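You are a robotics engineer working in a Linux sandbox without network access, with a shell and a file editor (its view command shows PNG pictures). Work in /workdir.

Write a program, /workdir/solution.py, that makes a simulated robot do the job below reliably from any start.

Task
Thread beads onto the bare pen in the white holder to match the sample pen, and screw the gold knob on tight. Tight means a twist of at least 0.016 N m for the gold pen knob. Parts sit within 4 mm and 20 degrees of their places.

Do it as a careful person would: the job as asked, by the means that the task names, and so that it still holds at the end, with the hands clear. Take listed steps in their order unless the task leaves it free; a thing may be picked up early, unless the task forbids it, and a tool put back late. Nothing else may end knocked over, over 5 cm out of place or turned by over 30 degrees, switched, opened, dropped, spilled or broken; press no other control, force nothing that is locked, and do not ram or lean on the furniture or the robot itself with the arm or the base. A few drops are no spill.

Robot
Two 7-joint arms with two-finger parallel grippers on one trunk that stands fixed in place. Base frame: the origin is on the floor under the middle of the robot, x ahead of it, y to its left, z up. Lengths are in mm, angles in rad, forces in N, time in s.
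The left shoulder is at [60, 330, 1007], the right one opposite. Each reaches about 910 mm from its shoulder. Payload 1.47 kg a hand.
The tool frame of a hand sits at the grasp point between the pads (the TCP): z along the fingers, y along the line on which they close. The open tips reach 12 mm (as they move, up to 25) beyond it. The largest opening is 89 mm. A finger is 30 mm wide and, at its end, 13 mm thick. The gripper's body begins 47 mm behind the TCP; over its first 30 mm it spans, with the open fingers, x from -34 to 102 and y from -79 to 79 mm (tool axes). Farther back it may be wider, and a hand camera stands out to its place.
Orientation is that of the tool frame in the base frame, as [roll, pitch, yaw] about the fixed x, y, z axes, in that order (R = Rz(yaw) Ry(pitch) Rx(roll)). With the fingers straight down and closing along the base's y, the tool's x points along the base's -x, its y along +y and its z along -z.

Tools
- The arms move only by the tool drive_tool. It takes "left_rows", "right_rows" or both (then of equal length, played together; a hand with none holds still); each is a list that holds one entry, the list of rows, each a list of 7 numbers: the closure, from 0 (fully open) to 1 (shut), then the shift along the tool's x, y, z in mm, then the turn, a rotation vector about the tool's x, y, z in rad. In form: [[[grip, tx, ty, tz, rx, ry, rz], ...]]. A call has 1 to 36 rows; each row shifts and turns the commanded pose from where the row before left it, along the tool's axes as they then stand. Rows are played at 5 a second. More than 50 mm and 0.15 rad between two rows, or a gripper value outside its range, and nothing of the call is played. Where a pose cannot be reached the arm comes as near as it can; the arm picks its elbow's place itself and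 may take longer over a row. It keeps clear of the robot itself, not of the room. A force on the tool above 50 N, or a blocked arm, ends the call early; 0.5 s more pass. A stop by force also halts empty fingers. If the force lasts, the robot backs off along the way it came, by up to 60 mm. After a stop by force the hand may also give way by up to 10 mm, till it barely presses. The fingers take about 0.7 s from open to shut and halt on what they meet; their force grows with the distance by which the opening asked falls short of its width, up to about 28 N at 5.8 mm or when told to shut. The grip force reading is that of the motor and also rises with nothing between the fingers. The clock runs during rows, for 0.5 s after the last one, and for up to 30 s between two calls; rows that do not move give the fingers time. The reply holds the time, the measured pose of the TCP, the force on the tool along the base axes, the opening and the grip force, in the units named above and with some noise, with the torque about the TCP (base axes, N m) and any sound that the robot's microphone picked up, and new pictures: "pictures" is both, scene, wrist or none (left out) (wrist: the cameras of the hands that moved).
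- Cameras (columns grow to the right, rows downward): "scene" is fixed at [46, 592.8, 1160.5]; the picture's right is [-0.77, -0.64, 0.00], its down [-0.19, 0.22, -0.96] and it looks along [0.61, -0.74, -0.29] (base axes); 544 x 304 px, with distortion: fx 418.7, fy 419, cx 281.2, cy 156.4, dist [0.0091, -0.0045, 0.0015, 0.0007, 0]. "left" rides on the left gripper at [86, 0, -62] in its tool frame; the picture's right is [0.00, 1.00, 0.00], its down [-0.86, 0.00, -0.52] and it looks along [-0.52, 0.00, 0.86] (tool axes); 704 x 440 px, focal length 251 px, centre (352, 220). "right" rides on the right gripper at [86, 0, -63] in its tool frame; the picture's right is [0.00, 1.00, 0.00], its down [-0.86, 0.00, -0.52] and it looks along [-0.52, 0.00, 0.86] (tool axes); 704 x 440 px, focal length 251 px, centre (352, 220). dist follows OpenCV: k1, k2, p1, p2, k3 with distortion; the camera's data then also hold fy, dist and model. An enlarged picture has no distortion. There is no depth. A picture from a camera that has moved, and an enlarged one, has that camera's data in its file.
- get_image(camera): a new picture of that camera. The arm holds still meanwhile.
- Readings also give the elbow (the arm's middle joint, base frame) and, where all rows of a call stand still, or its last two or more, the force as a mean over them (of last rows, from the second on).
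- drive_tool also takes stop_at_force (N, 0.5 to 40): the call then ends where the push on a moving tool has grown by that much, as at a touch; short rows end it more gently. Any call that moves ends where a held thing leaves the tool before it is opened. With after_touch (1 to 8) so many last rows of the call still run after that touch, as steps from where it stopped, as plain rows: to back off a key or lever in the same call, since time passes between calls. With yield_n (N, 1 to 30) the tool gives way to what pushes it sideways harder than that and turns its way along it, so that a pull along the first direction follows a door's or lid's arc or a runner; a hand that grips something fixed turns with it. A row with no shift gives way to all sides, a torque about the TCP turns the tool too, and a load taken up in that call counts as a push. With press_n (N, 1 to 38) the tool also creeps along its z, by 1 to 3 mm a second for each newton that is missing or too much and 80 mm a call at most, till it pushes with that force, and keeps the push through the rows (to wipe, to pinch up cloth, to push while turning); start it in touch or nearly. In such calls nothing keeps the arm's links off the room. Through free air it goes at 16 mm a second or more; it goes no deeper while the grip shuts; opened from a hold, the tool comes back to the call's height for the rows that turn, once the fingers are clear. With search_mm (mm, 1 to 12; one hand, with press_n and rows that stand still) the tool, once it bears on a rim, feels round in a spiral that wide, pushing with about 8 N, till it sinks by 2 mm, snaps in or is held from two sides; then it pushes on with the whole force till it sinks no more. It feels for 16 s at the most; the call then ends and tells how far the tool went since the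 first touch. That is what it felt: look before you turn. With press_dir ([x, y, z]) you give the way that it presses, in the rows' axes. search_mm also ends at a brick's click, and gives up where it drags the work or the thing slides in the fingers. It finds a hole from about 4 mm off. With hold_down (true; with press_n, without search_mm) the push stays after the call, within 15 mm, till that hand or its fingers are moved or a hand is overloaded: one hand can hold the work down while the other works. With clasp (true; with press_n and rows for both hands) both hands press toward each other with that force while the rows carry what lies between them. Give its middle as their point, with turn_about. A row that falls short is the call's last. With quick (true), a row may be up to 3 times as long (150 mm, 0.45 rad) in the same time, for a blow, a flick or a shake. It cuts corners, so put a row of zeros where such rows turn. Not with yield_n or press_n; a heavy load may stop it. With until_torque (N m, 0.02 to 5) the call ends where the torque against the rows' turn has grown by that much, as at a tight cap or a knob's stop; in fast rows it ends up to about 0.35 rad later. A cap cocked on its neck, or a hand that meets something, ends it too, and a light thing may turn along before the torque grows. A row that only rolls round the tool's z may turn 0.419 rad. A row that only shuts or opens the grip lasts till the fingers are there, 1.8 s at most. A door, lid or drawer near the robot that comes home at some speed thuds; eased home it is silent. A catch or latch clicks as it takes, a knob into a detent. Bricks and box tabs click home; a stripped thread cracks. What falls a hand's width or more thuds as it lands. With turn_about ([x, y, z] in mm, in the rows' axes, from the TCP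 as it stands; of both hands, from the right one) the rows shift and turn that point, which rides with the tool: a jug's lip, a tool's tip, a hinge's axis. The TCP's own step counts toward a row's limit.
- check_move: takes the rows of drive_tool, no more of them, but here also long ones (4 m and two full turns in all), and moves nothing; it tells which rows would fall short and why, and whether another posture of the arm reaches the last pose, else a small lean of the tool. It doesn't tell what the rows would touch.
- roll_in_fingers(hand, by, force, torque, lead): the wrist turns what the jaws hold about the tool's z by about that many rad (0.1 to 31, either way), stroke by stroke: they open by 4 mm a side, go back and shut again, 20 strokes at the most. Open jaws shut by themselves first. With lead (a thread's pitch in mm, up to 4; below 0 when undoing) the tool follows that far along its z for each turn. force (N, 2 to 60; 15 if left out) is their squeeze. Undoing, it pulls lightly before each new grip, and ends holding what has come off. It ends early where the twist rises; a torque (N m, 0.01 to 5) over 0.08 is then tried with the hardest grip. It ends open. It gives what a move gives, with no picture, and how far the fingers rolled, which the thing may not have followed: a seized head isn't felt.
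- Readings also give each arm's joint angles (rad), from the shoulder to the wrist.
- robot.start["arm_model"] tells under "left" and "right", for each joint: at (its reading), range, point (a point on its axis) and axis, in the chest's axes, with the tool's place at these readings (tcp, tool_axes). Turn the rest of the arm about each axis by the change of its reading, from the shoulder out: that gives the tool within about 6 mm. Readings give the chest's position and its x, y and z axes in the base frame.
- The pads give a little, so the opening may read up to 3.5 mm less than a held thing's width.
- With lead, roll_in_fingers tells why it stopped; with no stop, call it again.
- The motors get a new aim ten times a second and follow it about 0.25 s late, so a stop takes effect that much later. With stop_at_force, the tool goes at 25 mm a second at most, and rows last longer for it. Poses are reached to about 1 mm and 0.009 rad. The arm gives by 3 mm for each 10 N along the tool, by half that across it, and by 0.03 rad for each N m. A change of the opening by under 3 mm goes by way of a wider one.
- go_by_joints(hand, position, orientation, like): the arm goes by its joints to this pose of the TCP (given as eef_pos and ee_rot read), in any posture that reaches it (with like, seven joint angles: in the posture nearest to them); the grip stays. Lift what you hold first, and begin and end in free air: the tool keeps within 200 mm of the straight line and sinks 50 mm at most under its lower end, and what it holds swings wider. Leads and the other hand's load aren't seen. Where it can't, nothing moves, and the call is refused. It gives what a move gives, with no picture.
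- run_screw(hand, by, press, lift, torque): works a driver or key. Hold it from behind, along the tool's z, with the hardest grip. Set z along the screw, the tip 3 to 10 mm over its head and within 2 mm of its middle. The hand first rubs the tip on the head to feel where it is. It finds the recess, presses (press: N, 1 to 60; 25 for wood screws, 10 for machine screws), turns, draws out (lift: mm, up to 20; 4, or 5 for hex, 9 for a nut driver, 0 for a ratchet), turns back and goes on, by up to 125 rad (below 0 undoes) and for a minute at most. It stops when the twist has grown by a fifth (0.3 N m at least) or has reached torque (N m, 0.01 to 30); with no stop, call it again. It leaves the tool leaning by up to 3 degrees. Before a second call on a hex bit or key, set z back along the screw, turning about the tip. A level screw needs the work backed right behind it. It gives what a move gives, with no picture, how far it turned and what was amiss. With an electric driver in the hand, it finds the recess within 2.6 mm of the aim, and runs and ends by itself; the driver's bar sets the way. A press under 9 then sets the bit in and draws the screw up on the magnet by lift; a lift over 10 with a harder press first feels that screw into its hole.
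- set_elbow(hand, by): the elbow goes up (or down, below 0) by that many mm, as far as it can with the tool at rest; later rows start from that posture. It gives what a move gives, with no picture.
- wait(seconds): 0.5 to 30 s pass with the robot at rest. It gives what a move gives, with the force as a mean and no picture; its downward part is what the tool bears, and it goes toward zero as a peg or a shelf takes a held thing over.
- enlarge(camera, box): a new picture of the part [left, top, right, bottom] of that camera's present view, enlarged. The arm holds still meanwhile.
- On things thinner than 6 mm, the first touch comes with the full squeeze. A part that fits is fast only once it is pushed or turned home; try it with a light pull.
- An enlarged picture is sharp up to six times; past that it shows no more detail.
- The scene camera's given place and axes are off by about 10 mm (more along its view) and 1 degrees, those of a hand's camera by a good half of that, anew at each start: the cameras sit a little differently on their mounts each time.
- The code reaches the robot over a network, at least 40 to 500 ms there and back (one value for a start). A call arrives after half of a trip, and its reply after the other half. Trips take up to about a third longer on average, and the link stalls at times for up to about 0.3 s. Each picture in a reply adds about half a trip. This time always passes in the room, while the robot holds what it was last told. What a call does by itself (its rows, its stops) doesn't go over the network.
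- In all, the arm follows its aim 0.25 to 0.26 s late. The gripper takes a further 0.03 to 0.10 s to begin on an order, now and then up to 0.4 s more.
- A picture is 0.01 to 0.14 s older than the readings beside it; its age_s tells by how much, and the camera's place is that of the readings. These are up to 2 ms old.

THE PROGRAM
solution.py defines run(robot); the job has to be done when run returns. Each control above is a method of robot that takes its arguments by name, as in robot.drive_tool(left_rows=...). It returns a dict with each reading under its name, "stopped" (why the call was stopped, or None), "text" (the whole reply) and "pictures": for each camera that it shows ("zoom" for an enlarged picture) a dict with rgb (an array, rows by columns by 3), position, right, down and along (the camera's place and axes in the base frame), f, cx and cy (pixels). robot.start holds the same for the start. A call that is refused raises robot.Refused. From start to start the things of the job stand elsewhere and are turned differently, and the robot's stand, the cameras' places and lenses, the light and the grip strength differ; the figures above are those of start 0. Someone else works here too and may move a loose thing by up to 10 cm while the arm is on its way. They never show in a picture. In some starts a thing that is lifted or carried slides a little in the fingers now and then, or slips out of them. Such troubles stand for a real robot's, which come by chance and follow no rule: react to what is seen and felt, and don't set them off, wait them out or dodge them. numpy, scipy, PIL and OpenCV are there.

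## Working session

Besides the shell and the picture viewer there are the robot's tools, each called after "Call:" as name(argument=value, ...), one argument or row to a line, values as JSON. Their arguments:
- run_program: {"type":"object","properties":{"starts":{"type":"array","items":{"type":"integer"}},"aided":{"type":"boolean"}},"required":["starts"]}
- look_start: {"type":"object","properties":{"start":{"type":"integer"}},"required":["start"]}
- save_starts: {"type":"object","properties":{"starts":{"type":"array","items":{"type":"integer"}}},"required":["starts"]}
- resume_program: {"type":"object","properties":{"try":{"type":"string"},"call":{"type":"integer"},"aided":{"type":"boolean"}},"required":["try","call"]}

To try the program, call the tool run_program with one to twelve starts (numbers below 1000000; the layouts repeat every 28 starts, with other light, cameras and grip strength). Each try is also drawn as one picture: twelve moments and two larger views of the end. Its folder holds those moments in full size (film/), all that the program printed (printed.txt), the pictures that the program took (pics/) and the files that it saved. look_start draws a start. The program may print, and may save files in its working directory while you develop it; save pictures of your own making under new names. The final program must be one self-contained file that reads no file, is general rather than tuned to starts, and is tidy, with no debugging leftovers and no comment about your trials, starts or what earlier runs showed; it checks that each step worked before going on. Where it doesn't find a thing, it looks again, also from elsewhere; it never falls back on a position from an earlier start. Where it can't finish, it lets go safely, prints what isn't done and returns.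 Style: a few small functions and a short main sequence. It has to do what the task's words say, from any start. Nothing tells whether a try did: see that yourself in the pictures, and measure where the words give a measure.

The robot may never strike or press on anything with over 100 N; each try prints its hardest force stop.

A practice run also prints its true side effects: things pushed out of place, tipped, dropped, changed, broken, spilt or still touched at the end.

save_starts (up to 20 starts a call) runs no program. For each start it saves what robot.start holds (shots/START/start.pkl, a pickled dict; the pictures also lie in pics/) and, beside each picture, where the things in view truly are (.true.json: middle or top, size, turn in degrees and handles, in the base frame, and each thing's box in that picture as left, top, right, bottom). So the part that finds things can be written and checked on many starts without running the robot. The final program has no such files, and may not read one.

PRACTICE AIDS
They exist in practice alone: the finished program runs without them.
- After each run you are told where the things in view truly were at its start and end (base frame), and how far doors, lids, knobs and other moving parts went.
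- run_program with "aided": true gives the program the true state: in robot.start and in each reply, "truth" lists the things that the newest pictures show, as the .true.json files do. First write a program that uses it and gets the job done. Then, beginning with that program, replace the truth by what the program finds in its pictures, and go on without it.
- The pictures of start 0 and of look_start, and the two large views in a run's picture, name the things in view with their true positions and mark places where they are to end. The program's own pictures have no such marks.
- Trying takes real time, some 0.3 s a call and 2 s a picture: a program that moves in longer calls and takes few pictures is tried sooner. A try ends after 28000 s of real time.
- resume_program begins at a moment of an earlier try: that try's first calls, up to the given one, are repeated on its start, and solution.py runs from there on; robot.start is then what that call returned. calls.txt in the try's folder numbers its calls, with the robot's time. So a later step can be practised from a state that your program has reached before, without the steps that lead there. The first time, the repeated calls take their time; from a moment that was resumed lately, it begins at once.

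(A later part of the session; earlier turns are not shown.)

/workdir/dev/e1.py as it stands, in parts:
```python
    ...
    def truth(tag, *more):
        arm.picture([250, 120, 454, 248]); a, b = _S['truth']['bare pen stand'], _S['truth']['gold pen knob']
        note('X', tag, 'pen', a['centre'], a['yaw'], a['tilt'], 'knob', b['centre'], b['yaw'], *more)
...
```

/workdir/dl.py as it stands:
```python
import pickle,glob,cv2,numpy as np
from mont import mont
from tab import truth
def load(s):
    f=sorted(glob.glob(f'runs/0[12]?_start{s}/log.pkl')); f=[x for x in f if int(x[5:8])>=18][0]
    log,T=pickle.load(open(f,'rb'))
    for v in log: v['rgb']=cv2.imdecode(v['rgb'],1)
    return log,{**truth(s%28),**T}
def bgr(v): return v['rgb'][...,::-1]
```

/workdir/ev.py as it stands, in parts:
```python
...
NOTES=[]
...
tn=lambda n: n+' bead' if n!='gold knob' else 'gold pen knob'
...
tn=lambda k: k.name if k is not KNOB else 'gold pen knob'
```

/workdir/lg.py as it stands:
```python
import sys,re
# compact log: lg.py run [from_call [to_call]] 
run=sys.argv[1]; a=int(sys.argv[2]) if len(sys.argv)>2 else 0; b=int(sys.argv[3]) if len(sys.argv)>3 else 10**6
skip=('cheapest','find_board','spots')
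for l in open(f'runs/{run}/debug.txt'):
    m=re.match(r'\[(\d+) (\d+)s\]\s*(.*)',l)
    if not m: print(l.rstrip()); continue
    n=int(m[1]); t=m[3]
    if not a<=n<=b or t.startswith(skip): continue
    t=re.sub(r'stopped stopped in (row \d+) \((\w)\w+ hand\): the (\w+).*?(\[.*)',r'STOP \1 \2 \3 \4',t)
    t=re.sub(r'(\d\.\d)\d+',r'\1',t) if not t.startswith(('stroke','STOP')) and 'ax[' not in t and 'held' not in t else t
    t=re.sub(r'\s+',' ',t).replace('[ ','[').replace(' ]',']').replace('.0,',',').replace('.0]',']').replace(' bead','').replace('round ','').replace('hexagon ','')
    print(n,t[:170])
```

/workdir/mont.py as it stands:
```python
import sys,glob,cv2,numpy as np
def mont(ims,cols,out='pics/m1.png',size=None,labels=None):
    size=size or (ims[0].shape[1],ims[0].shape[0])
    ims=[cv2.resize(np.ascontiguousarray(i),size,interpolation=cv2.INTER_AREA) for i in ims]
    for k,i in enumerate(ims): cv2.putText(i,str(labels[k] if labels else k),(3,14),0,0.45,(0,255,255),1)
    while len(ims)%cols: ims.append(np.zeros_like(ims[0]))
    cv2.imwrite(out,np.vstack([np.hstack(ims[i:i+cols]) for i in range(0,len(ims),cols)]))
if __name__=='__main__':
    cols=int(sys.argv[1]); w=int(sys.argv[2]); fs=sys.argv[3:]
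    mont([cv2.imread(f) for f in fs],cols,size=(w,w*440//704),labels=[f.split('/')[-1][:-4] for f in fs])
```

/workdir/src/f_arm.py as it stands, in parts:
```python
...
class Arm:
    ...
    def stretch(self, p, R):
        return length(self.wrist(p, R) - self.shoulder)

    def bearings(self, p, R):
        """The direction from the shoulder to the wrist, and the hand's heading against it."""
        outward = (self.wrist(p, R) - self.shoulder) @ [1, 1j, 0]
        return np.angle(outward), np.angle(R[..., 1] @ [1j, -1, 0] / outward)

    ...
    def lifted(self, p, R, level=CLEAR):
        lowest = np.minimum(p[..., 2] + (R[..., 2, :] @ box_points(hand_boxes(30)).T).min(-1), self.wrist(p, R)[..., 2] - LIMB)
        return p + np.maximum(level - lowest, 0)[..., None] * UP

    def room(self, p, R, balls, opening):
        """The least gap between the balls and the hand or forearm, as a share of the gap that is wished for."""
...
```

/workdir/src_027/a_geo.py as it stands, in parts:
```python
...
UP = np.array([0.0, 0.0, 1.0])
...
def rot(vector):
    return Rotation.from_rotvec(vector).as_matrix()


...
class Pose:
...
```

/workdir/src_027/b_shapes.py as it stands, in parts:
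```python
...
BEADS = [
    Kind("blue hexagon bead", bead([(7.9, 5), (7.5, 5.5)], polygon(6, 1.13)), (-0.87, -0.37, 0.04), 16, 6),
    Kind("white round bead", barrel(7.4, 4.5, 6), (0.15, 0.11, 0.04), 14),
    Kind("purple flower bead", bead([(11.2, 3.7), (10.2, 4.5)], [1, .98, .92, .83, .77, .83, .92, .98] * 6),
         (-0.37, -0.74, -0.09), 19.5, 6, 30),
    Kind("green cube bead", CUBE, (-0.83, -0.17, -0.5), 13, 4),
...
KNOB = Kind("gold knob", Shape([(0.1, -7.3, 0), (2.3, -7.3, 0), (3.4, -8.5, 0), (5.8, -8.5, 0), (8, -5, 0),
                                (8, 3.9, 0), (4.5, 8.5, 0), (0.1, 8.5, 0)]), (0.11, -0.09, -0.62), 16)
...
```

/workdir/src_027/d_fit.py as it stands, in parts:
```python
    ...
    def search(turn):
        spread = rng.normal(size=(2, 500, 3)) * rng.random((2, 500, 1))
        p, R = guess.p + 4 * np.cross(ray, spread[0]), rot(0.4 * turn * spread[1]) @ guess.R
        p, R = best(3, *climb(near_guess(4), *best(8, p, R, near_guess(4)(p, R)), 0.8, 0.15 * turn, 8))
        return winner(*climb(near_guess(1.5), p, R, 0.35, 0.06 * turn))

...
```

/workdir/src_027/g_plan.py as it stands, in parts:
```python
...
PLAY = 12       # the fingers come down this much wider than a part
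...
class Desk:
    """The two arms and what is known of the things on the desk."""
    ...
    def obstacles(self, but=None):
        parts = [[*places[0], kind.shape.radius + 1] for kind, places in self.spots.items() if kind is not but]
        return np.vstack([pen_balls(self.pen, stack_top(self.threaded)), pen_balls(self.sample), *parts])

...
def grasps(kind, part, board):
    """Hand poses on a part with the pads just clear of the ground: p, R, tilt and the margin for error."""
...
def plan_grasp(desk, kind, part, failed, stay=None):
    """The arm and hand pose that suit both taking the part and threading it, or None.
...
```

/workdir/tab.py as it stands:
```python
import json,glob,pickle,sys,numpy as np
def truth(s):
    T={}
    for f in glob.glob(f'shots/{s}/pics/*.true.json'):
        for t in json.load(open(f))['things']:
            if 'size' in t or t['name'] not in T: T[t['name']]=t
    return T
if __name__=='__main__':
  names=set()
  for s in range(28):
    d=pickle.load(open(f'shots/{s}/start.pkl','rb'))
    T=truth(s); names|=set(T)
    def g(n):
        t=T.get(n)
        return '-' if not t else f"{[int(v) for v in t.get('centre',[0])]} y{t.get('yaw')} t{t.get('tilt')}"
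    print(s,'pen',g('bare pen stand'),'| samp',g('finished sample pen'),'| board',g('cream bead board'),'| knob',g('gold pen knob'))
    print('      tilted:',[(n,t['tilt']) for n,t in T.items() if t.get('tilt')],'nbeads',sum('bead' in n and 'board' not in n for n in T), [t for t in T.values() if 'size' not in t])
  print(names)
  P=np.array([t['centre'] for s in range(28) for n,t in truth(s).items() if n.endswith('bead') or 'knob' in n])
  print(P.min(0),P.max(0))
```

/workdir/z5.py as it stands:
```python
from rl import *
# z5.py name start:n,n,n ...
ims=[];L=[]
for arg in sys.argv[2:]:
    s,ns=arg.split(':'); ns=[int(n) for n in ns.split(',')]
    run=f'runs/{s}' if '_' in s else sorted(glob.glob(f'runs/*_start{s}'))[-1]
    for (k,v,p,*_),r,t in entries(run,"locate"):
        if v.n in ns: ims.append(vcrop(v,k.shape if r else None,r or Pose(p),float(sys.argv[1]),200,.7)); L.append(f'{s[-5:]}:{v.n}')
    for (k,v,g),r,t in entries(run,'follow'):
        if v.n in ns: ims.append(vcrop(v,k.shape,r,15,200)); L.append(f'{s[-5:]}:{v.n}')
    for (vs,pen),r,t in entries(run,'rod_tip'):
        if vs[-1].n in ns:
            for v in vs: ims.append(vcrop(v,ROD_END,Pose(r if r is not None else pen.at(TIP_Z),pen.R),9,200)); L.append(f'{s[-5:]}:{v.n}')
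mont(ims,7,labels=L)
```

```bash
cd /workdir && python z5.py 16 031_start77:191,196,247,252,265,277,289,301,367; sed -n 1,109p src/b_shapes.py
```

```text
# ---------------------------------------------------------------- the things of the job

class Shape:
    """A mesh swept round z. The profile runs from the bottom to the top as (radius, z, follows the outline)."""

    def __init__(self, profile, outline=(1.0,) * 36, step=2.0, hollow=True):
        profile, outline = np.array(profile, float), np.array(outline)
        nodes = np.vstack([np.linspace(a, b, int(abs(b[1] - a[1]) / step) + 1, endpoint=False)
                           for a, b in zip(profile, profile[1:])] + [profile[-1]])
        ring = np.exp(2j * np.pi * np.arange(len(outline)) / len(outline))
        flat = nodes[:, :1] * (1 + nodes[:, 2:] * (outline - 1)) * ring
        corner = np.dstack([flat.real, flat.imag, nodes[:, 1:2] + 0 * outline])
        beside = np.roll(corner, -1, 1)
        normal = unit(np.cross(beside[:-1] - corner[1:], beside[1:] - corner[:-1]))
        pairs = [(corner[1:-1], corner[:-1]), (beside[1:-1], corner[1:]),
                 (normal[:-1], normal), (normal[1:], np.roll(normal, 1, 1))]
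        start, end, n1, n2 = (np.vstack([part.reshape(-1, 3) for part in pair]) for pair in pairs)
        bend = (n1 * n2).sum(1)
        convex = (bend < 0.9999) & ((np.cross(n1, n2) * (end - start)).sum(1) < 0)
        hole = hollow & (length(start[:, :2]) < 3.5) & (length(end[:, :2]) < 3.5)
        n1[hole] = n2[hole] = np.sign(start[hole, 2:]) * UP
        convex[hole] = bend[hole] < 0.8
        self.ends = np.stack([start, end], 1)[convex]
        self.sides = n1[convex], n2[convex]
        self.crease = bend[convex] < 0.8
        self.points = corner.reshape(-1, 3)
        self.height = np.ptp(profile[:, 1])
        self.radius = abs(flat).max()


def bead(rim, outline=(1.0,) * 36):
    """A bead with a countersunk hole; rim lists (radius, z) of its upper half from the waist to the top."""
    top = rim[-1][1]
    upper = [(r, z, 1) for r, z in rim] + [(3.4, top, 0), (2.3, top - 1.3, 0), (0.1, top - 1.3, 0)]
    return Shape([(r, -z, s) for r, z, s in upper[::-1] if z] + upper, outline)


def barrel(waist, end, top):
    """A bead whose side is an arc of an ellipse."""
    return bead([(np.sqrt(waist ** 2 + (end ** 2 - waist ** 2) * k ** 2), k * top) for k in np.linspace(0, 1, 6)])


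def polygon(sides, rounding):
    angle = (np.arange(48) * 2 * np.pi / 48 + np.pi / sides) % (2 * np.pi / sides) - np.pi / sides
    return np.minimum(1 / np.cos(angle), rounding)


@dataclass(eq=False)
class Kind:
    name: str
    shape: Shape
    colour: tuple       # log of red, green and blue against the grey of the table
    width: float        # between the pads
    grips: int = 36     # evenly spread directions from its x axis along which the pads can close on it
    first: float = 0.0  # angle of the first of them (degrees)


CUBE = bead([(6.4, 5.7), (5.7, 6.5)], polygon(4, 1.32))
BALL = barrel(8.4, 5.2, 7)
BEADS = [
    Kind("blue hexagon bead", bead([(7.9, 5), (7.5, 5.5)], polygon(6, 1.13)), (-0.87, -0.37, 0.04), 16, 6),
    Kind("white round bead", barrel(7.4, 4.5, 6), (0.15, 0.11, 0.04), 14),
    Kind("purple flower bead", bead([(11.2, 3.7), (10.2, 4.5)], [1, .98, .92, .83, .77, .83, .92, .98] * 6),
         (-0.37, -0.74, -0.09), 19.5, 6, 30),
    Kind("green cube bead", CUBE, (-0.83, -0.17, -0.5), 13, 4),
    Kind("red barrel bead", barrel(7.3, 6.5, 6.5), (-0.03, -1.19, -1.18), 14),
    Kind("yellow star bead", bead([(11.6, 4), (10.9, 4.5)], [1, .92, .82, .71, .64, .71, .82, .92] * 5),
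         (0.25, 0.04, -1.19), 20.5, 10),
    Kind("pink round bead", BALL, (0.13, -0.48, -0.25), 16),
    Kind("black round bead", BALL, (-1.27, -1.31, -1.32), 16),
    Kind("orange cube bead", CUBE, (0.08, -0.55, -1.33), 13, 4),
]
KNOB = Kind("gold knob", Shape([(0.1, -7.3, 0), (2.3, -7.3, 0), (3.4, -8.5, 0), (5.8, -8.5, 0), (8, -5, 0),
                                (8, 3.9, 0), (4.5, 8.5, 0), (0.1, 8.5, 0)]), (0.11, -0.09, -0.62), 16)

# A pen's frame lies under the middle of its holder.
COLLAR_Z, TIP_Z = 83.5, 172.0           # where the first bead rests and where the rod ends
KNOB_Z = 177.0                          # the middle of the knob, half way down its thread
ROD_END = Shape([(1.4, -12, 0), (1.4, -1, 0), (0.7, 0, 0), (0.1, 0, 0)], hollow=False)
PAST_ROD = Shape([(1.4, 2, 0), (1.4, 10, 0)], hollow=False)
HOLDER = [(30, 0, 1), (34.3, 0, 1), (34.3, 22.7, 1), (20.2, 22.7, 0), (20.2, 44, 0), (6.3, 44, 0), (6.3, 80, 0),
          (5.8, 80, 0), (5.8, COLLAR_Z, 0)]
BOARD_HALF = np.array([100, 175])


def pen_shape(filled):
    """A pen in its holder with beads up to a height."""
    beads = [(8, COLLAR_Z, 0), (8, filled, 0)] if filled > COLLAR_Z else []
    rod = [(1.4, filled, 0), (1.4, TIP_Z - 1, 0), (0.7, TIP_Z, 0)] if filled < TIP_Z else [(4, filled + 4, 0)]
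    return Shape(HOLDER + beads + rod, polygon(4, 1.42)[::2], 6, False)


FINISHED_PEN = pen_shape(TIP_Z + 6)


def off_board(board, points, rim=0):
    """How far outside the board's outline, less a rim, the points lie."""
    return box_distance(((points - board.p) @ board.R)[..., :2], rim - BOARD_HALF, BOARD_HALF - rim)


def pen_balls(pen, filled=TIP_Z + 10):
    """Balls (x, y, z, radius) that cover a pen with beads up to a height, and its holder with the thumb screw."""
    balls = np.vstack([grid(*[np.linspace(-31, 31, 7)] * 2, [19], [6]), [0, 0, 30, 24],
                       grid([-26, 26], [0], [33], [7]), grid([0], [-26, 26], [33], [7]),
                       grid([0], [0], range(50, 84, 6), [7]), grid([0], [0], np.arange(92, filled, 7), [12]),
                       grid([0], [0], np.arange(TIP_Z - 2, filled, -5), [3])])
    return np.c_[pen.p + balls[:, :3] @ pen.R.T, balls[:, 3]]
```

View /workdir/pics/m1.png

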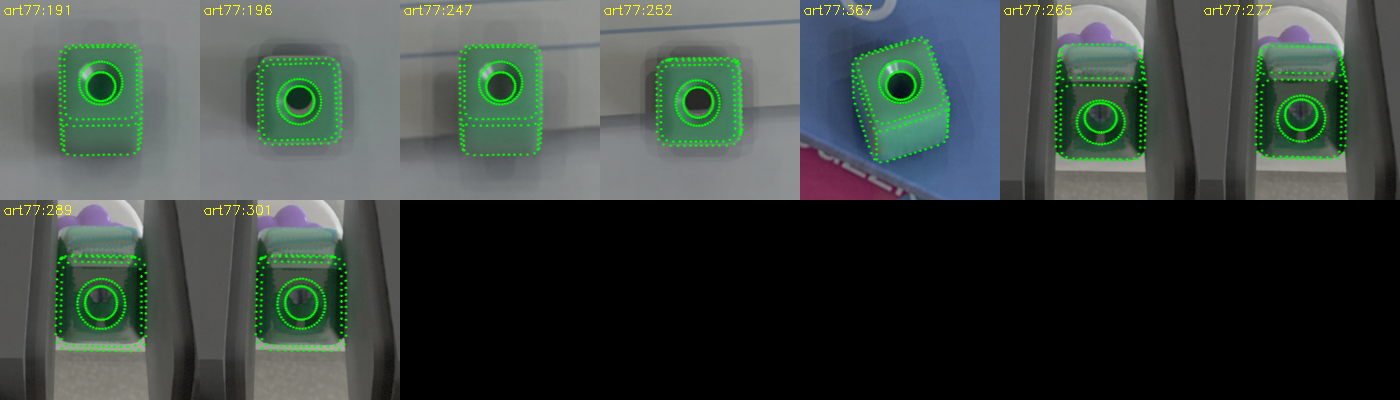

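```bash
cd /workdir && grep -h "follow [a-z]" runs/02[237]_*/debug.txt runs/031_*/debug.txt | python -c "
import sys,re,numpy as np,collections
D=collections.defaultdict(list)
for l in sys.stdin:
    m=re.search(r'follow (\w+) .*? (-?[\d.]+) (-?[\d.]+) (-?[\d.]+)$',l)
    D[m[1]].append([float(m[i]) for i in (2,3,4)])
np.set_printoptions(precision=1,suppress=True,linewidth=200)
for k,v in D.items():
    v=np.array(v); print(k,len(v),'value pct',np.percentile(v[:,0],[0,5,25,50,100])); print('   big:',[tuple(r.round(1).tolist()) for r in v if r[1]>3 and r[2]>8])
"; cat ev.py | head -40; cat t14.py
```

```text
blue 59 value pct [ 4.   4.1  6.3 18.2 49.5]
   big: [(19.3, 7.4, 12.3), (10.2, 8.7, 16.3), (18.2, 11.4, 16.2), (24.9, 3.5, 11.8), (8.9, 8.0, 16.7), (25.2, 5.6, 10.2), (24.9, 8.3, 10.2)]
white 43 value pct [ 4.4  5.3 17.2 20.4 26.1]
   big: []
purple 42 value pct [ 5.   5.5  9.7 22.3 30.1]
   big: [(24.7, 10.8, 9.2), (23.1, 5.1, 8.6)]
green 42 value pct [ 6.3  7.   8.4 24.8 35.9]
   big: [(13.6, 5.9, 8.6), (23.3, 4.9, 11.1), (7.2, 19.9, 25.0), (7.4, 16.8, 19.9), (7.0, 11.8, 18.4), (7.3, 12.0, 17.9)]
red 37 value pct [ 5.9  6.9 16.9 24.8 38.3]
   big: []
yellow 40 value pct [ 6.5  6.8 22.5 30.9 60. ]
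   big: []
pink 39 value pct [ 5.2  5.8 19.6 29.6 46.8]
   big: []
gold 37 value pct [ 4.7  5.8 17.1 20.2 27.9]
   big: []
import os; os.environ['OMP_NUM_THREADS']='1'; os.environ['OPENBLAS_NUM_THREADS']='1'
import glob,time,sys
from dl import *
NOTES=[]
def note(*a): NOTES.append(a)
for f in sorted(glob.glob('src/*.py')): exec(compile(open(f).read(),f,'exec'))
np.set_printoptions(precision=2,suppress=True,linewidth=170); cv2.setNumThreads(1)
def cal(s,log,fresh=False):
    f=f'cache/cal6_{s}.pkl'; os.makedirs('cache',exist_ok=True)
    if fresh or not os.path.exists(f):
        pickle.dump({side:calibrate([v for v in log if v['tag']=='survey' and v['side']==side]) for side in('left','right')},open(f,'wb'))
    return pickle.load(open(f,'rb'))
def draw(im,shape,view,pose,k=1,off=(0,0),col=(0,255,0)):
    sight=pose.R.T@(view.eye-pose.p)
    front,back=(sight@side.T>(side*shape.ends[:,0]).sum(1) for side in shape.sides)
    px=view.pixels(pose.p+shape.ends[(front!=back)|(front&shape.crease)]@pose.R.T)
    for q in ((px.mean(1)-off+.5)*k-.5): cv2.circle(im,tuple(np.int32(q*16).tolist()),10,col,-1,cv2.LINE_AA,4)
def crop(v,view,shape,pose,half=14,size=190):
    c=view.pixels(pose.p); h=half*view.f/((pose.p-view.eye)@view.axes[:,2]); k=size/(2*h); off=c-h
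    im=cv2.warpAffine(np.ascontiguousarray(bgr(v)),np.array([[k,0,(-off[0]+.5)*k-.5],[0,k,(-off[1]+.5)*k-.5]]),(size,size),flags=cv2.INTER_CUBIC)
    im=np.uint8(255*(im/255)**.7); draw(im,shape,view,pose,k,off); return im
S=(0,2,6,10,15,24,33,47,49,55,53,39,41,45,50)
tn=lambda n: n+' bead' if n!='gold knob' else 'gold pen knob'
def views(s,log,tag='survey'):
    C=cal(s,log); cast={k:table_grey([v for v in log if v['tag']=='survey' and v['side']==k]) for k in C}
    return lambda tag:[View(v,C[v['side']],cast[v['side']]) for v in log if v['tag']==tag]
tn=lambda k: k.name if k is not KNOB else 'gold pen knob'
from ev import *
class FakeRobot: pass
for s in range(int(sys.argv[1]),28,2):
    T=truth(s)
    for q in S:
        if q%28==s: T=load(q)[1]
    r=FakeRobot(); r.start=pickle.load(open(f'shots/{s}/start.pkl','rb')); d=Desk(r); t=time.time()
    def penpose(t,b):
        c=np.array(t['centre']); R=rot(np.radians(t['yaw'])*UP)
        if t['tilt']>3: R=turn_onto(UP,unit(UP+np.tan(np.radians(t['tilt']))*(np.array([1,0,0]) if s==10 else np.array([0,-1,0]))))@R
        return Pose(c-R[:,2]*t['size'][2]/2,R)
    if any(n not in T or 'size' not in T[n] for n in ['cream bead board','bare pen stand','finished sample pen']): print(s,'no truth'); continue
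    b=T['cream bead board']; d.board=Pose(np.r_[b['centre'][:2],BOARD],rot(np.radians(b['yaw']+90)*UP))
    d.pen,d.sample=(penpose(T[n],d.board) for n in('bare pen stand','finished sample pen'))
    d.spots={k:np.array([T[tn(k)]['centre']]) for k in BEADS+[KNOB] if tn(k) in T}
    o=[]
    for k in BEADS[:7]+[KNOB]:
        if k not in d.spots: continue
        tt=T[tn(k)]; R=rot(np.radians(tt['yaw'])*UP); c=np.array(tt['centre'])
        if tt['tilt']>3:
            e=np.eye(3); g=np.array([off_board(d.board,c+10*v)-off_board(d.board,c-10*v) for v in e]); g=unit(g)
            R=rot(np.cross(UP,g)*np.radians(tt['tilt']))@R
        sup=TABLE if tt['foot_top_z'][0]<755 else BOARD
        c[2]=sup-(k.shape.points@R[2]).min()
        P=plan_grasp(d,k,Pose(c,R),[]); n=NOTES[-2]
        if P is None:
            D=plan_drag(d,k,Pose(c,R)); o.append(f'DRAG {NOTES[-1][1]:.0f} {D and (D[0].side,D[1].axis)}'); w=D[1].R[:,1]*np.sign((D[1].p-c)@D[1].R[:,1]); plan_grasp(d,k,Pose(c+50*w,R),[]); n=NOTES[-2]
        elif not np.isfinite(rod_efforts(d,P[0],in_hand(n[6])).min()):
            P[0].taken_at=P[1]; h=P[1].inverse()@Pose(c,R); D=plan_set_down(d,P[0],k,h); o.append(f'RELAY {NOTES[-1][1]:.0f} {(D[1]@h).p}')
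        o.append(f"{k.name[:2]}{'LR'[n[2]]} c{n[4]:.0f} t{n[6]:.0f} h{n[8]:.1f}"+('*' if tt['tilt']>3 else '')); d.spots.pop(k); d.threaded.append(k)
    plan_strokes(d,Pose(d.pen.at(TIP_Z+7),d.pen.R)); n=NOTES[-1]
    print(s,d.pen.p[:2].round(),'|'.join(o),f"S{n[2][0]} c{n[1]:.0f} {np.degrees(n[3]):.0f} t{n[4]:.0f}",'%.0fs'%(time.time()-t),flush=True)
```

```bash
cd /workdir && python lg.py 031_start59 | grep -v -e 'locate [a-z]' -e at_rest -e 'rod_tip' -e 'follow ' -e track -e 'stroke ' -e beads_on -e 'locate ->' | cut -c1-200 | head -70
```

```text
0 SURVEY {'pens': True}
34 find_pens -> [524.24 -125.06 757.99] ax[-0. 0. 1.] [633.52 -205.16 758.67] ax[-0. -0.01 1.] 
43 plan blue 1 cost 3.99 tilt 0.00 hold 4.68 held [8. 0. 20.32] roll -0.31
48 plan blue 1 cost 4.06 tilt 0.00 hold 4.68 held [8. 0. 20.32] roll -0.33
51 width right 11 -> 15.6 19.0 [-0.9 -0.2 0.1] at [628.4 -84.9 783.8]
60 held [8.52 -0. 20.28] [-0. 0. -1.] seen [7.34 0.4 20.07] [-0. 0. -1.]
62 depth 26.9 26.0
74 plan white 1 cost 5.57 tilt 15.00 hold 4.00 held [-11. -0. 20.8] roll -0.08
79 plan white 1 cost 5.88 tilt 15.00 hold 4.00 held [-11. -0. 20.8] roll 0.01
82 width right 9 -> 13.8 17.4 [1.2 -0.6 3.2] at [676.1 -21.5 786.1]
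91 held [-11.05 -0. 19.92] [0.26 -0. -0.97] seen [-10.87 0.45 20.19] [0.26 -0. -0.97]
93 depth 27.8 27.0
105 plan purple flower 0 cost 7.66 tilt 5.00 hold 3.53 held [-11. -0. 21.47] roll -0.42
112 plan purple flower 0 cost 7.70 tilt 5.00 hold 3.53 held [-11. -0. 21.47] roll -0.41
114 STOP row 9 l force [0. -0.3 0.1] [-0.02 -0.01 0.]
116 width left 14.5 -> 19.4 16.0 [-0.9 -0.2 0.2] at [560.5 140.5 776.5]
125 held [-10.51 -0. 21.17] [0.09 -0. -1.] seen [-11.14 -0.03 21.13] [0.09 -0. -1.]
127 depth 25.3 24.0
130 REFUSED go_by_joints it found no way there; nothing moved {'hand': 'left', 'position': [259.3, -125.6, 1024.3], 'orientation': [3.1, -0.8, 0], 'like': [1.5, 0, 0, 1.5, 0,
131 text ['left hand out of reach, approached as far as the arm can: row 9 (row 9: the arm would meet the other arm; short by 24.0 mm and 0.1 rad)']
131 OFF left [24.0 -0.5 -0.1] 0.1
134 REFUSED go_by_joints it found no way there; nothing moved {'hand': 'left', 'position': [259.3, -125.6, 1024.3], 'orientation': [3.1, -0.8, 0], 'like': [1.5, 0, 0, 1.5, 0,
135 text ['left hand out of reach, approached as far as the arm can: row 18 (row 18: the arm would meet the other arm; short by 32.0 mm and 0.0 rad)']
135 posture left [-0.1 -1.0 1.3 2.2 0.2 0.8 1] z 1026.0
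135 OFF left [7.1 30.9 1.6] 0.0
144 plan green cube 0 cost 3.24 tilt 5.00 hold 4.98 held [-8. 0. 20.02] roll -0.27
149 plan green cube 0 cost 3.32 tilt 5.00 hold 4.98 held [-8. -0. 20.02] roll -0.29
152 width left 8 -> 12.8 16.3 [-0.3 0.3 -0.3] at [504.8 183.9 777.4]
161 held [-7.17 0. 20.36] [0.09 0. -1.] seen [-7.12 -0.02 20.37] [0.09 0. -1.]
163 depth 27.1 28.0
166 REFUSED go_by_joints it found no way there; nothing moved {'hand': 'left', 'position': [259.8, -125.5, 1024.3], 'orientation': [3.1, -0.8, 0], 'like': [1.5, 0, 0, 1.5, 0,
167 text ['left hand out of reach, approached as far as the arm can: row 8 (row 8: the arm would meet the other arm; short by 24.0 mm and 0.0 rad)']
167 OFF left [24.7 -0.5 0.4] 0.0
170 REFUSED go_by_joints it found no way there; nothing moved {'hand': 'left', 'position': [259.8, -125.5, 1024.3], 'orientation': [3.1, -0.8, 0], 'like': [1.5, 0, 0, 1.5, 0,
171 text ['left hand out of reach, approached as far as the arm can: row 18 (row 18: the arm would meet the other arm; short by 30.0 mm and 0.0 rad)']
171 OFF left [6.2 30.6 1.1] 0.0
180 plan red barrel 1 cost 1.28 tilt 0.00 hold 5.60 held [-8. 0. 19.4] roll -0.02
187 plan red barrel 1 cost 1.34 tilt 0.00 hold 5.60 held [-8. -0. 19.4] roll -0.04
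190 width right 9 -> 13.6 18.1 [-0.3 0. -0.1] at [518.6 -41.4 783.1]
199 held [-8.5 -0. 18.58] [0. 0. -1.] seen [-8.69 0.31 18.93] [0. 0. -1.]
201 depth 28.9 28.0
213 plan yellow star 1 cost 6.03 tilt 0.00 hold 3.93 held [-8. -0. 21.07] roll -0.54
218 plan yellow star 1 cost 6.05 tilt 0.00 hold 3.93 held [-8. -0. 21.07] roll -0.54
221 width right 15.5 -> 20.8 16.3 [0.2 -0.2 0.4] at [486.7 -53. 783.6]
230 held [-7.5 -0. 21.1] [-0. 0. -1.] seen [-8.33 1.63 21.38] [-0. 0. -1.]
232 depth 23.4 24.0
244 plan pink 0 cost 1.66 tilt 5.00 hold 5.59 held [-8. -0. 19.41] roll -0.02
251 plan pink 0 cost 1.89 tilt 5.00 hold 5.59 held [-8. 0. 19.41] roll 0.04
254 width left 11 -> 15.9 15.9 [-0.4 0. 0.] at [510.8 226.8 776.7]
263 held [-8.15 -0. 19.05] [0.09 -0. -1.] seen [-8.43 -0.19 19.33] [0.09 -0. -1.]
265 depth 17.6 17.5
268 REFUSED go_by_joints it found no way there; nothing moved {'hand': 'left', 'position': [257.3, -125.7, 1024.3], 'orientation': [3.1, -0.8, 0], 'like': [1.5, 0, 0, 1.5, 0,
269 text ['left hand out of reach, approached as far as the arm can: row 9 (row 9: the arm would meet the other arm; short by 26.0 mm and 0.1 rad)']
269 OFF left [25.5 0.1 -0.2] 0.1
272 REFUSED go_by_joints it found no way there; nothing moved {'hand': 'left', 'position': [257.3, -125.7, 1024.3], 'orientation': [3.1, -0.8, 0], 'like': [1.5, 0, 0, 1.5, 0,
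273 text ['left hand out of reach, approached as far as the arm can: row 18 (row 18: the arm would meet the other arm; short by 35.0 mm and 0.0 rad)']
273 OFF left [6.5 32.6 2.2] 0.0
282 plan gold knob 1 cost 0.03 tilt 10.00 hold 6.56 held [-8. -0. 18.44] roll -0.21
289 plan gold knob 1 cost 0.05 tilt 10.00 hold 6.56 held [-8. -0. 18.44] roll -0.21
292 width right 11 -> 15.8 16.5 [0. 0.7 0.6] at [533.5 -243.5 785.3]
301 held [-8.2 0. 17.64] [0.18 0. -0.98] seen [-8.1 0.62 17.92] [0.18 0. -0.98]
304 STOP row 8 r force [1.3 0.2 -0.5] [0. -0.03 0.03]
304 knob depth 1.4
306 STOP row 5 r force [0.1 0.8 -1.7] [0.02 -0.02 -0.02]
306 caught True 0.4
309 strokes 9.39 right 4.19 0.00
319 width right 11 -> 15.5 16.3 [0.3 0.1 -0.6] at [522.9 -124. 954.8]
326 width right 11 -> 15.6 15.6 [0.3 0.5 0.2] at [523.5 -124.2 954.5]
333 width right 11 -> 15.8 15.9 [0.3 0.3 -0.2] at [523.3 -125.1 955.1]
340 width right 11 -> 15.6 16.7 [-0.5 0.1 -0.4] at [523.5 -125. 954.3]
```

```bash
cd /workdir && python lg.py 031_start59 340 | grep -v -e 'locate [a-z]' -e 'track ->' -e width | cut -c1-200 | tail -32;  cat > t22.py <<'E'
from ev import *
class A(Arm):
    def __init__(s,side):
        s.side,s.sign=side,1 if side=='left' else -1; s.shoulder=np.array([60,330*s.sign,1007])
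T=truth(9); d=Desk.__new__(Desk); d.arms=[A('left'),A('right')]; d.threaded=[]
def pen(n): t=T[n]; return Pose(np.r_[t['centre'][:2],t['foot_top_z'][0]],rot(np.radians(t['yaw'])*UP))
d.pen,d.sample=pen('bare pen stand'),pen('finished sample pen'); b=T['cream bead board']; d.board=Pose(np.r_[b['centre'][:2],758.],rot(np.radians(b['yaw']+90)*UP))
d.spots={k:np.array([T[tn(k)]['centre']]) for k in BEADS+[KNOB] if tn(k) in T}
k=BEADS[0]
part=Pose(np.array([784.3,-36.3,763.5]),rot(np.radians(-159)*UP))
print(bool(plan_grasp(d,k,part,[])),NOTES[0])
p,R,tilt,hold=grasps(k,part,d.board)
for a in d.arms:
    s=np.array([a.stretch(p,R),a.stretch(a.lifted(p,R),R)]); room=a.room(p,R,d.obstacles(but=k),k.width+PLAY); roll=a.bearings(p,R)[1]
    ok=(hold>0.5)
    score=np.minimum(room,(650-s.max(0))/20)
    for i in np.argsort(-np.where(ok,score,-99))[:8]: print(a.side,'tilt',tilt[i],'hold %.1f'%hold[i],'stretch',s[:,i].round(),'room %.2f'%room[i],'roll %.2f'%roll[i],R[i,:,2])
E
python t22.py
```

```text
340 stroke turned 4.18 along 0.00 to_go 23.61 askew -0.02 free True firm 0
345 track 5.3 279.6
347 stroke turned 4.19 along 0.00 to_go 19.42 askew -0.02 free True firm 0
352 track 4.8 265.3
354 stroke turned 4.18 along -0.01 to_go 15.23 askew -0.03 free True firm 0
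359 track 5.2 263.9
361 stroke turned 4.19 along -0.00 to_go 11.04 askew -0.03 free True firm 0
366 track 5.1 257.2
368 stroke turned 4.18 along 0.01 to_go 6.87 askew -0.02 free True firm 0
373 track 5.7 256.7
374 stroke turned 4.19 along -0.01 to_go 2.67 askew -0.02 free True firm 0
379 track 5.3 290.8
381 stroke turned 2.67 along -0.00 to_go -0.00 askew -0.02 free True firm 0
386 track 5.7 266.4
388 stroke turned 0.70 along 0.02 to_go -0.69 askew -0.01 free True firm 0
389 STOP row 26 r torque [-0.4 0.2 0.3] [-0.03 0.03 0.01]
393 track 5.6 258.0
395 stroke turned 0.69 along 0.01 to_go -1.38 askew -0.00 free False firm 1
396 STOP row 4 r torque [-0.7 0.3 -0.2] [-0.01 0.04 -0.01]
400 track 5.6 269.7
402 stroke turned 0.02 along -0.00 to_go -1.40 askew -0.01 free False firm 2
407 ENDTraceback (most recent call last):
  File "/workdir/t22.py", line 7, in <module>
    d.pen,d.sample=pen('bare pen stand'),pen('finished sample pen'); b=T['cream bead board']; d.board=Pose(np.r_[b['centre'][:2],758.],rot(np.radians(b['yaw']+90)*UP))
                                         ~~~^^^^^^^^^^^^^^^^^^^^^^^
  File "/workdir/t22.py", line 6, in pen
    def pen(n): t=T[n]; return Pose(np.r_[t['centre'][:2],t['foot_top_z'][0]],rot(np.radians(t['yaw'])*UP))
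                  ~^^^
KeyError: 'finished sample pen'
```

```bash
cd /workdir && cat dl.py | head -30; python - <<'E'
from ev import *
for s in range(28):
    T=truth(s)
    for q in S:
        if q%28==s: T=load(q)[1]
    miss=[n for n in ['cream bead board','bare pen stand','finished sample pen']+[tn(k) for k in BEADS+[KNOB]] if n not in T or 'size' not in T[n]]
    if miss: print(s,miss)
E
ls shots | tr '\n' ' '
```

```text
import pickle,glob,cv2,numpy as np
from mont import mont
from tab import truth
def load(s):
    f=sorted(glob.glob(f'runs/0[12]?_start{s}/log.pkl')); f=[x for x in f if int(x[5:8])>=18][0]
    log,T=pickle.load(open(f,'rb'))
    for v in log: v['rgb']=cv2.imdecode(v['rgb'],1)
    return log,{**truth(s%28),**T}
def bgr(v): return v['rgb'][...,::-1]
9 ['cream bead board', 'finished sample pen', 'black round bead', 'orange cube bead']
0 1 10 11 12 13 14 15 16 17 18 19 2 20 21 22 23 24 25 26 27 3 4 5 6 7 8 9 
```

```bash
cd /workdir && sed -i "s/^T=truth(9); /T=truth(9); T['finished sample pen']=dict(centre=[762,-95,849],foot_top_z=[758,940],yaw=-90); T['cream bead board']=dict(centre=[710,35,754],yaw=-90); /" t22.py && python t22.py; python - <<'E'
from ev import *
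for s in range(28):
    T=truth(s)
    if s==9: continue
    b=T['cream bead board']; c=np.array(b['centre']); R=rot(np.radians(b['yaw']+90)*UP)
    print(s,c[:2].round(),b['yaw'],' '.join(n[:2]+str(((np.array(T[n]['centre'])-c)@R)[:2].round().astype(int).tolist()).replace(' ','') for n in ['bare pen stand','finished sample pen']+[tn(k) for k in BEADS[:7]+[KNOB]]))
E
```

```text
False ('plan', 'blue hexagon bead', np.int64(0), 'cost', np.float64(inf), 'tilt', np.float64(-20.0), 'hold', np.float64(-5.00864197699897), 'held', array([-12.4 ,   0.  ,  30.01]), 'roll', np.float64(-0.6502845709673317))
left tilt 45.0 hold 2.5 stretch [623. 630.] room -0.62 roll -0.88 [ 0.25 -0.66 -0.71]
left tilt 35.0 hold 0.8 stretch [639. 655.] room -0.81 roll -0.86 [ 0.21 -0.54 -0.82]
left tilt 45.0 hold 2.6 stretch [624. 631.] room -0.94 roll -0.88 [ 0.25 -0.66 -0.71]
left tilt 30.0 hold 1.3 stretch [651. 670.] room -0.83 roll -0.84 [ 0.18 -0.47 -0.87]
left tilt 40.0 hold 2.7 stretch [631. 643.] room -1.13 roll -0.87 [ 0.23 -0.6  -0.77]
left tilt 35.0 hold 2.6 stretch [643. 658.] room -1.23 roll -0.85 [ 0.21 -0.54 -0.82]
left tilt 30.0 hold 3.1 stretch [653. 672.] room -1.23 roll -0.84 [ 0.18 -0.47 -0.87]
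left tilt 35.0 hold 2.9 stretch [641. 657.] room -1.23 roll -0.85 [ 0.21 -0.54 -0.82]
right tilt -20.0 hold 2.6 stretch [640. 666.] room -1.20 roll -2.59 [ 0.22  0.27 -0.94]
right tilt 30.0 hold 1.3 stretch [604. 623.] room -1.20 roll 0.58 [ 0.31  0.39 -0.87]
right tilt 35.0 hold 2.6 stretch [595. 609.] room -1.20 roll 0.59 [ 0.36  0.45 -0.82]
right tilt 35.0 hold 2.9 stretch [593. 608.] room -1.20 roll 0.59 [ 0.36  0.45 -0.82]
right tilt 35.0 hold 0.8 stretch [590. 605.] room -1.20 roll 0.59 [ 0.36  0.45 -0.82]
right tilt 25.0 hold 1.9 stretch [619. 642.] room -1.20 roll 0.57 [ 0.27  0.33 -0.91]
right tilt 40.0 hold 2.7 stretch [581. 591.] room -1.20 roll 0.60 [ 0.4   0.5  -0.77]
right tilt 40.0 hold 2.6 stretch [583. 593.] room -1.20 roll 0.59 [ 0.4   0.5  -0.77]Traceback (most recent call last):
  File "<stdin>", line 5, in <module>
KeyError: 'cream bead board'
```

```bash
cd /workdir && python - <<'E'
from ev import *
import pickle
L={}
for s in range(28):
    T=truth(s)
    for q in S:
        if q%28==s: T=load(q)[1]
    if s==9: T['finished sample pen']=dict(centre=[762,-95,849],foot_top_z=[758,940],yaw=-90,tilt=0,size=[68,68,182]); T['cream bead board']=dict(centre=[710,35,754],yaw=-90); T['black round bead']=dict(centre=[651,138,765]); T['orange cube bead']=dict(centre=[712,88,764])
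    L[s]=T
    b=T['cream bead board']; c=np.array(b['centre']); R=rot(np.radians(b['yaw']+90)*UP)
    print(s,c[:2].round(),b['yaw'],' '.join(n[:2]+str(((np.array(T[n]['centre'])-c)@R)[:2].round().astype(int).tolist()).replace(' ','') for n in ['bare pen stand','finished sample pen']+[tn(k) for k in BEADS[:7]+[KNOB]]))
pickle.dump(L,open('cache/layouts.pkl','wb'))
E
```

```text
0 [664. -20.] -88.0 ba[0,-20] fi[51,-130] bl[-46,154] wh[-75,60] pu[28,270] gr[38,227] re[82,4] ye[-99,-176] pi[-33,230] go[-116,-112]
1 [674. -82.] -91.0 ba[-59,-113] fi[52,-130] bl[-88,43] wh[-6,-207] pu[-63,299] gr[61,277] re[82,115] ye[90,66] pi[-87,236] go[58,-21]
2 [645. -69.] -90.0 ba[0,-20] fi[51,-131] bl[42,147] wh[-87,-21] pu[-16,222] gr[40,264] re[65,7] ye[104,58] pi[-72,237] go[-45,-140]
3 [575. -79.] -87.0 ba[-53,-43] fi[52,-130] bl[62,-7] wh[99,51] pu[-9,228] gr[-62,270] re[-62,37] ye[-95,32] pi[-56,311] go[-55,-161]
4 [668.  24.] -89.0 ba[1,-20] fi[53,-130] bl[-88,-36] wh[-67,-241] pu[55,245] gr[-90,271] re[58,-12] ye[-138,-33] pi[77,156] go[-119,92]
5 [660.  35.] -90.0 ba[117,8] fi[52,-130] bl[63,102] wh[34,-45] pu[21,212] gr[-80,244] re[-72,14] ye[-24,1] pi[-64,150] go[-90,-68]
6 [627.  34.] -90.0 ba[49,-27] fi[51,-130] bl[-23,-73] wh[-49,-170] pu[22,227] gr[-9,166] re[-24,111] ye[-29,-10] pi[-96,184] go[-64,12]
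7 [610. -15.] -90.0 ba[37,-38] fi[52,-130] bl[-64,-11] wh[119,14] pu[74,137] gr[-4,169] re[-79,-148] ye[103,62] pi[-70,216] go[-44,-143]
8 [652.  17.] -91.0 ba[-44,-169] fi[52,-130] bl[75,-13] wh[123,0] pu[50,258] gr[94,226] re[-17,-34] ye[50,-52] pi[-36,229] go[41,59]
9 [710  35] -90 ba[-61,-79] fi[52,-130] bl[75,-71] wh[-81,10] pu[-5,267] gr[52,235] re[-82,153] ye[23,-214] pi[-62,255] go[73,23]
10 [610.  35.] -90.0 ba[121,-15] fi[52,-130] bl[87,147] wh[-99,-157] pu[-43,279] gr[52,224] re[-53,-34] ye[-119,-9] pi[3,221] go[-14,-133]
11 [560. -15.] -90.0 ba[0,-20] fi[52,-130] bl[-77,37] wh[-94,-110] pu[-84,215] gr[98,246] re[83,87] ye[-64,16] pi[95,183] go[-35,-124]
12 [660. -65.] -90.0 ba[-45,-20] fi[52,-130] bl[-83,61] wh[99,81] pu[-91,233] gr[-10,137] re[-12,93] ye[-92,-138] pi[36,266] go[71,-36]
13 [ 561. -127.] -93.0 ba[17,-36] fi[53,-129] bl[-70,165] wh[53,57] pu[26,159] gr[-4,209] re[87,26] ye[-104,-128] pi[-90,236] go[88,-9]
14 [609.  54.] -93.0 ba[-1,-20] fi[51,-131] bl[-76,2] wh[35,36] pu[-94,230] gr[-116,148] re[61,-27] ye[-92,-13] pi[73,227] go[-14,-157]
15 [615. -67.] -90.0 ba[-6,-244] fi[52,-130] bl[27,-22] wh[-107,-117] pu[43,201] gr[-4,166] re[19,108] ye[-12,-71] pi[-93,143] go[-126,74]
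16 [610.  85.] -90.0 ba[71,-24] fi[52,-130] bl[-45,60] wh[-90,-74] pu[66,248] gr[-93,209] re[34,89] ye[-100,-112] pi[-50,221] go[-67,-39]
17 [710. -65.] -90.0 ba[41,-23] fi[52,-130] bl[-79,-1] wh[-85,-146] pu[-82,216] gr[-119,157] re[-40,56] ye[-113,-2] pi[-16,265] go[-108,70]
18 [615. -68.] -89.0 ba[59,-37] fi[53,-130] bl[89,145] wh[140,46] pu[-24,205] gr[-104,228] re[7,98] ye[-75,-67] pi[40,284] go[-60,-160]
19 [710.  35.] -90.0 ba[82,-11] fi[52,-130] bl[-18,139] wh[-91,33] pu[22,212] gr[-90,153] re[-22,-96] ye[-70,-109] pi[68,300] go[-18,-142]
20 [725. -71.] -87.0 ba[0,-20] fi[52,-130] bl[-11,-123] wh[-109,1] pu[7,251] gr[-40,227] re[66,6] ye[-96,-97] pi[48,248] go[-67,-36]
21 [710.  35.] -90.0 ba[103,-14] fi[52,-130] bl[-73,-66] wh[-49,-198] pu[-107,203] gr[5,232] re[-12,-20] ye[-110,-15] pi[53,149] go[-72,-20]
22 [710. -15.] -90.0 ba[61,-22] fi[52,-130] bl[-88,138] wh[-91,-67] pu[-118,148] gr[-57,209] re[-20,-45] ye[-126,35] pi[-75,245] go[-49,-229]
23 [573.  39.] -93.0 ba[51,-39] fi[52,-129] bl[-35,-20] wh[-134,-54] pu[-65,163] gr[-126,204] re[-80,-59] ye[-62,-216] pi[-4,236] go[99,31]
24 [610. -65.] -90.0 ba[91,-24] fi[52,-130] bl[-76,-66] wh[-117,-58] pu[0,302] gr[-3,233] re[75,130] ye[45,-211] pi[-127,166] go[-53,-214]
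25 [613. -76.] -96.0 ba[-44,-165] fi[53,-129] bl[-78,-70] wh[79,5] pu[-49,182] gr[-81,264] re[-7,18] ye[-108,-79] pi[-73,143] go[-83,-8]
26 [606. -77.] -93.0 ba[-88,-92] fi[52,-130] bl[65,-43] wh[88,62] pu[-99,238] gr[6,224] re[-17,82] ye[5,8] pi[-48,260] go[-3,-77]
27 [548. -79.] -87.0 ba[-69,-194] fi[51,-130] bl[-43,49] wh[89,-67] pu[65,276] gr[62,215] re[-63,-18] ye[87,47] pi[23,211] go[9,15]
```

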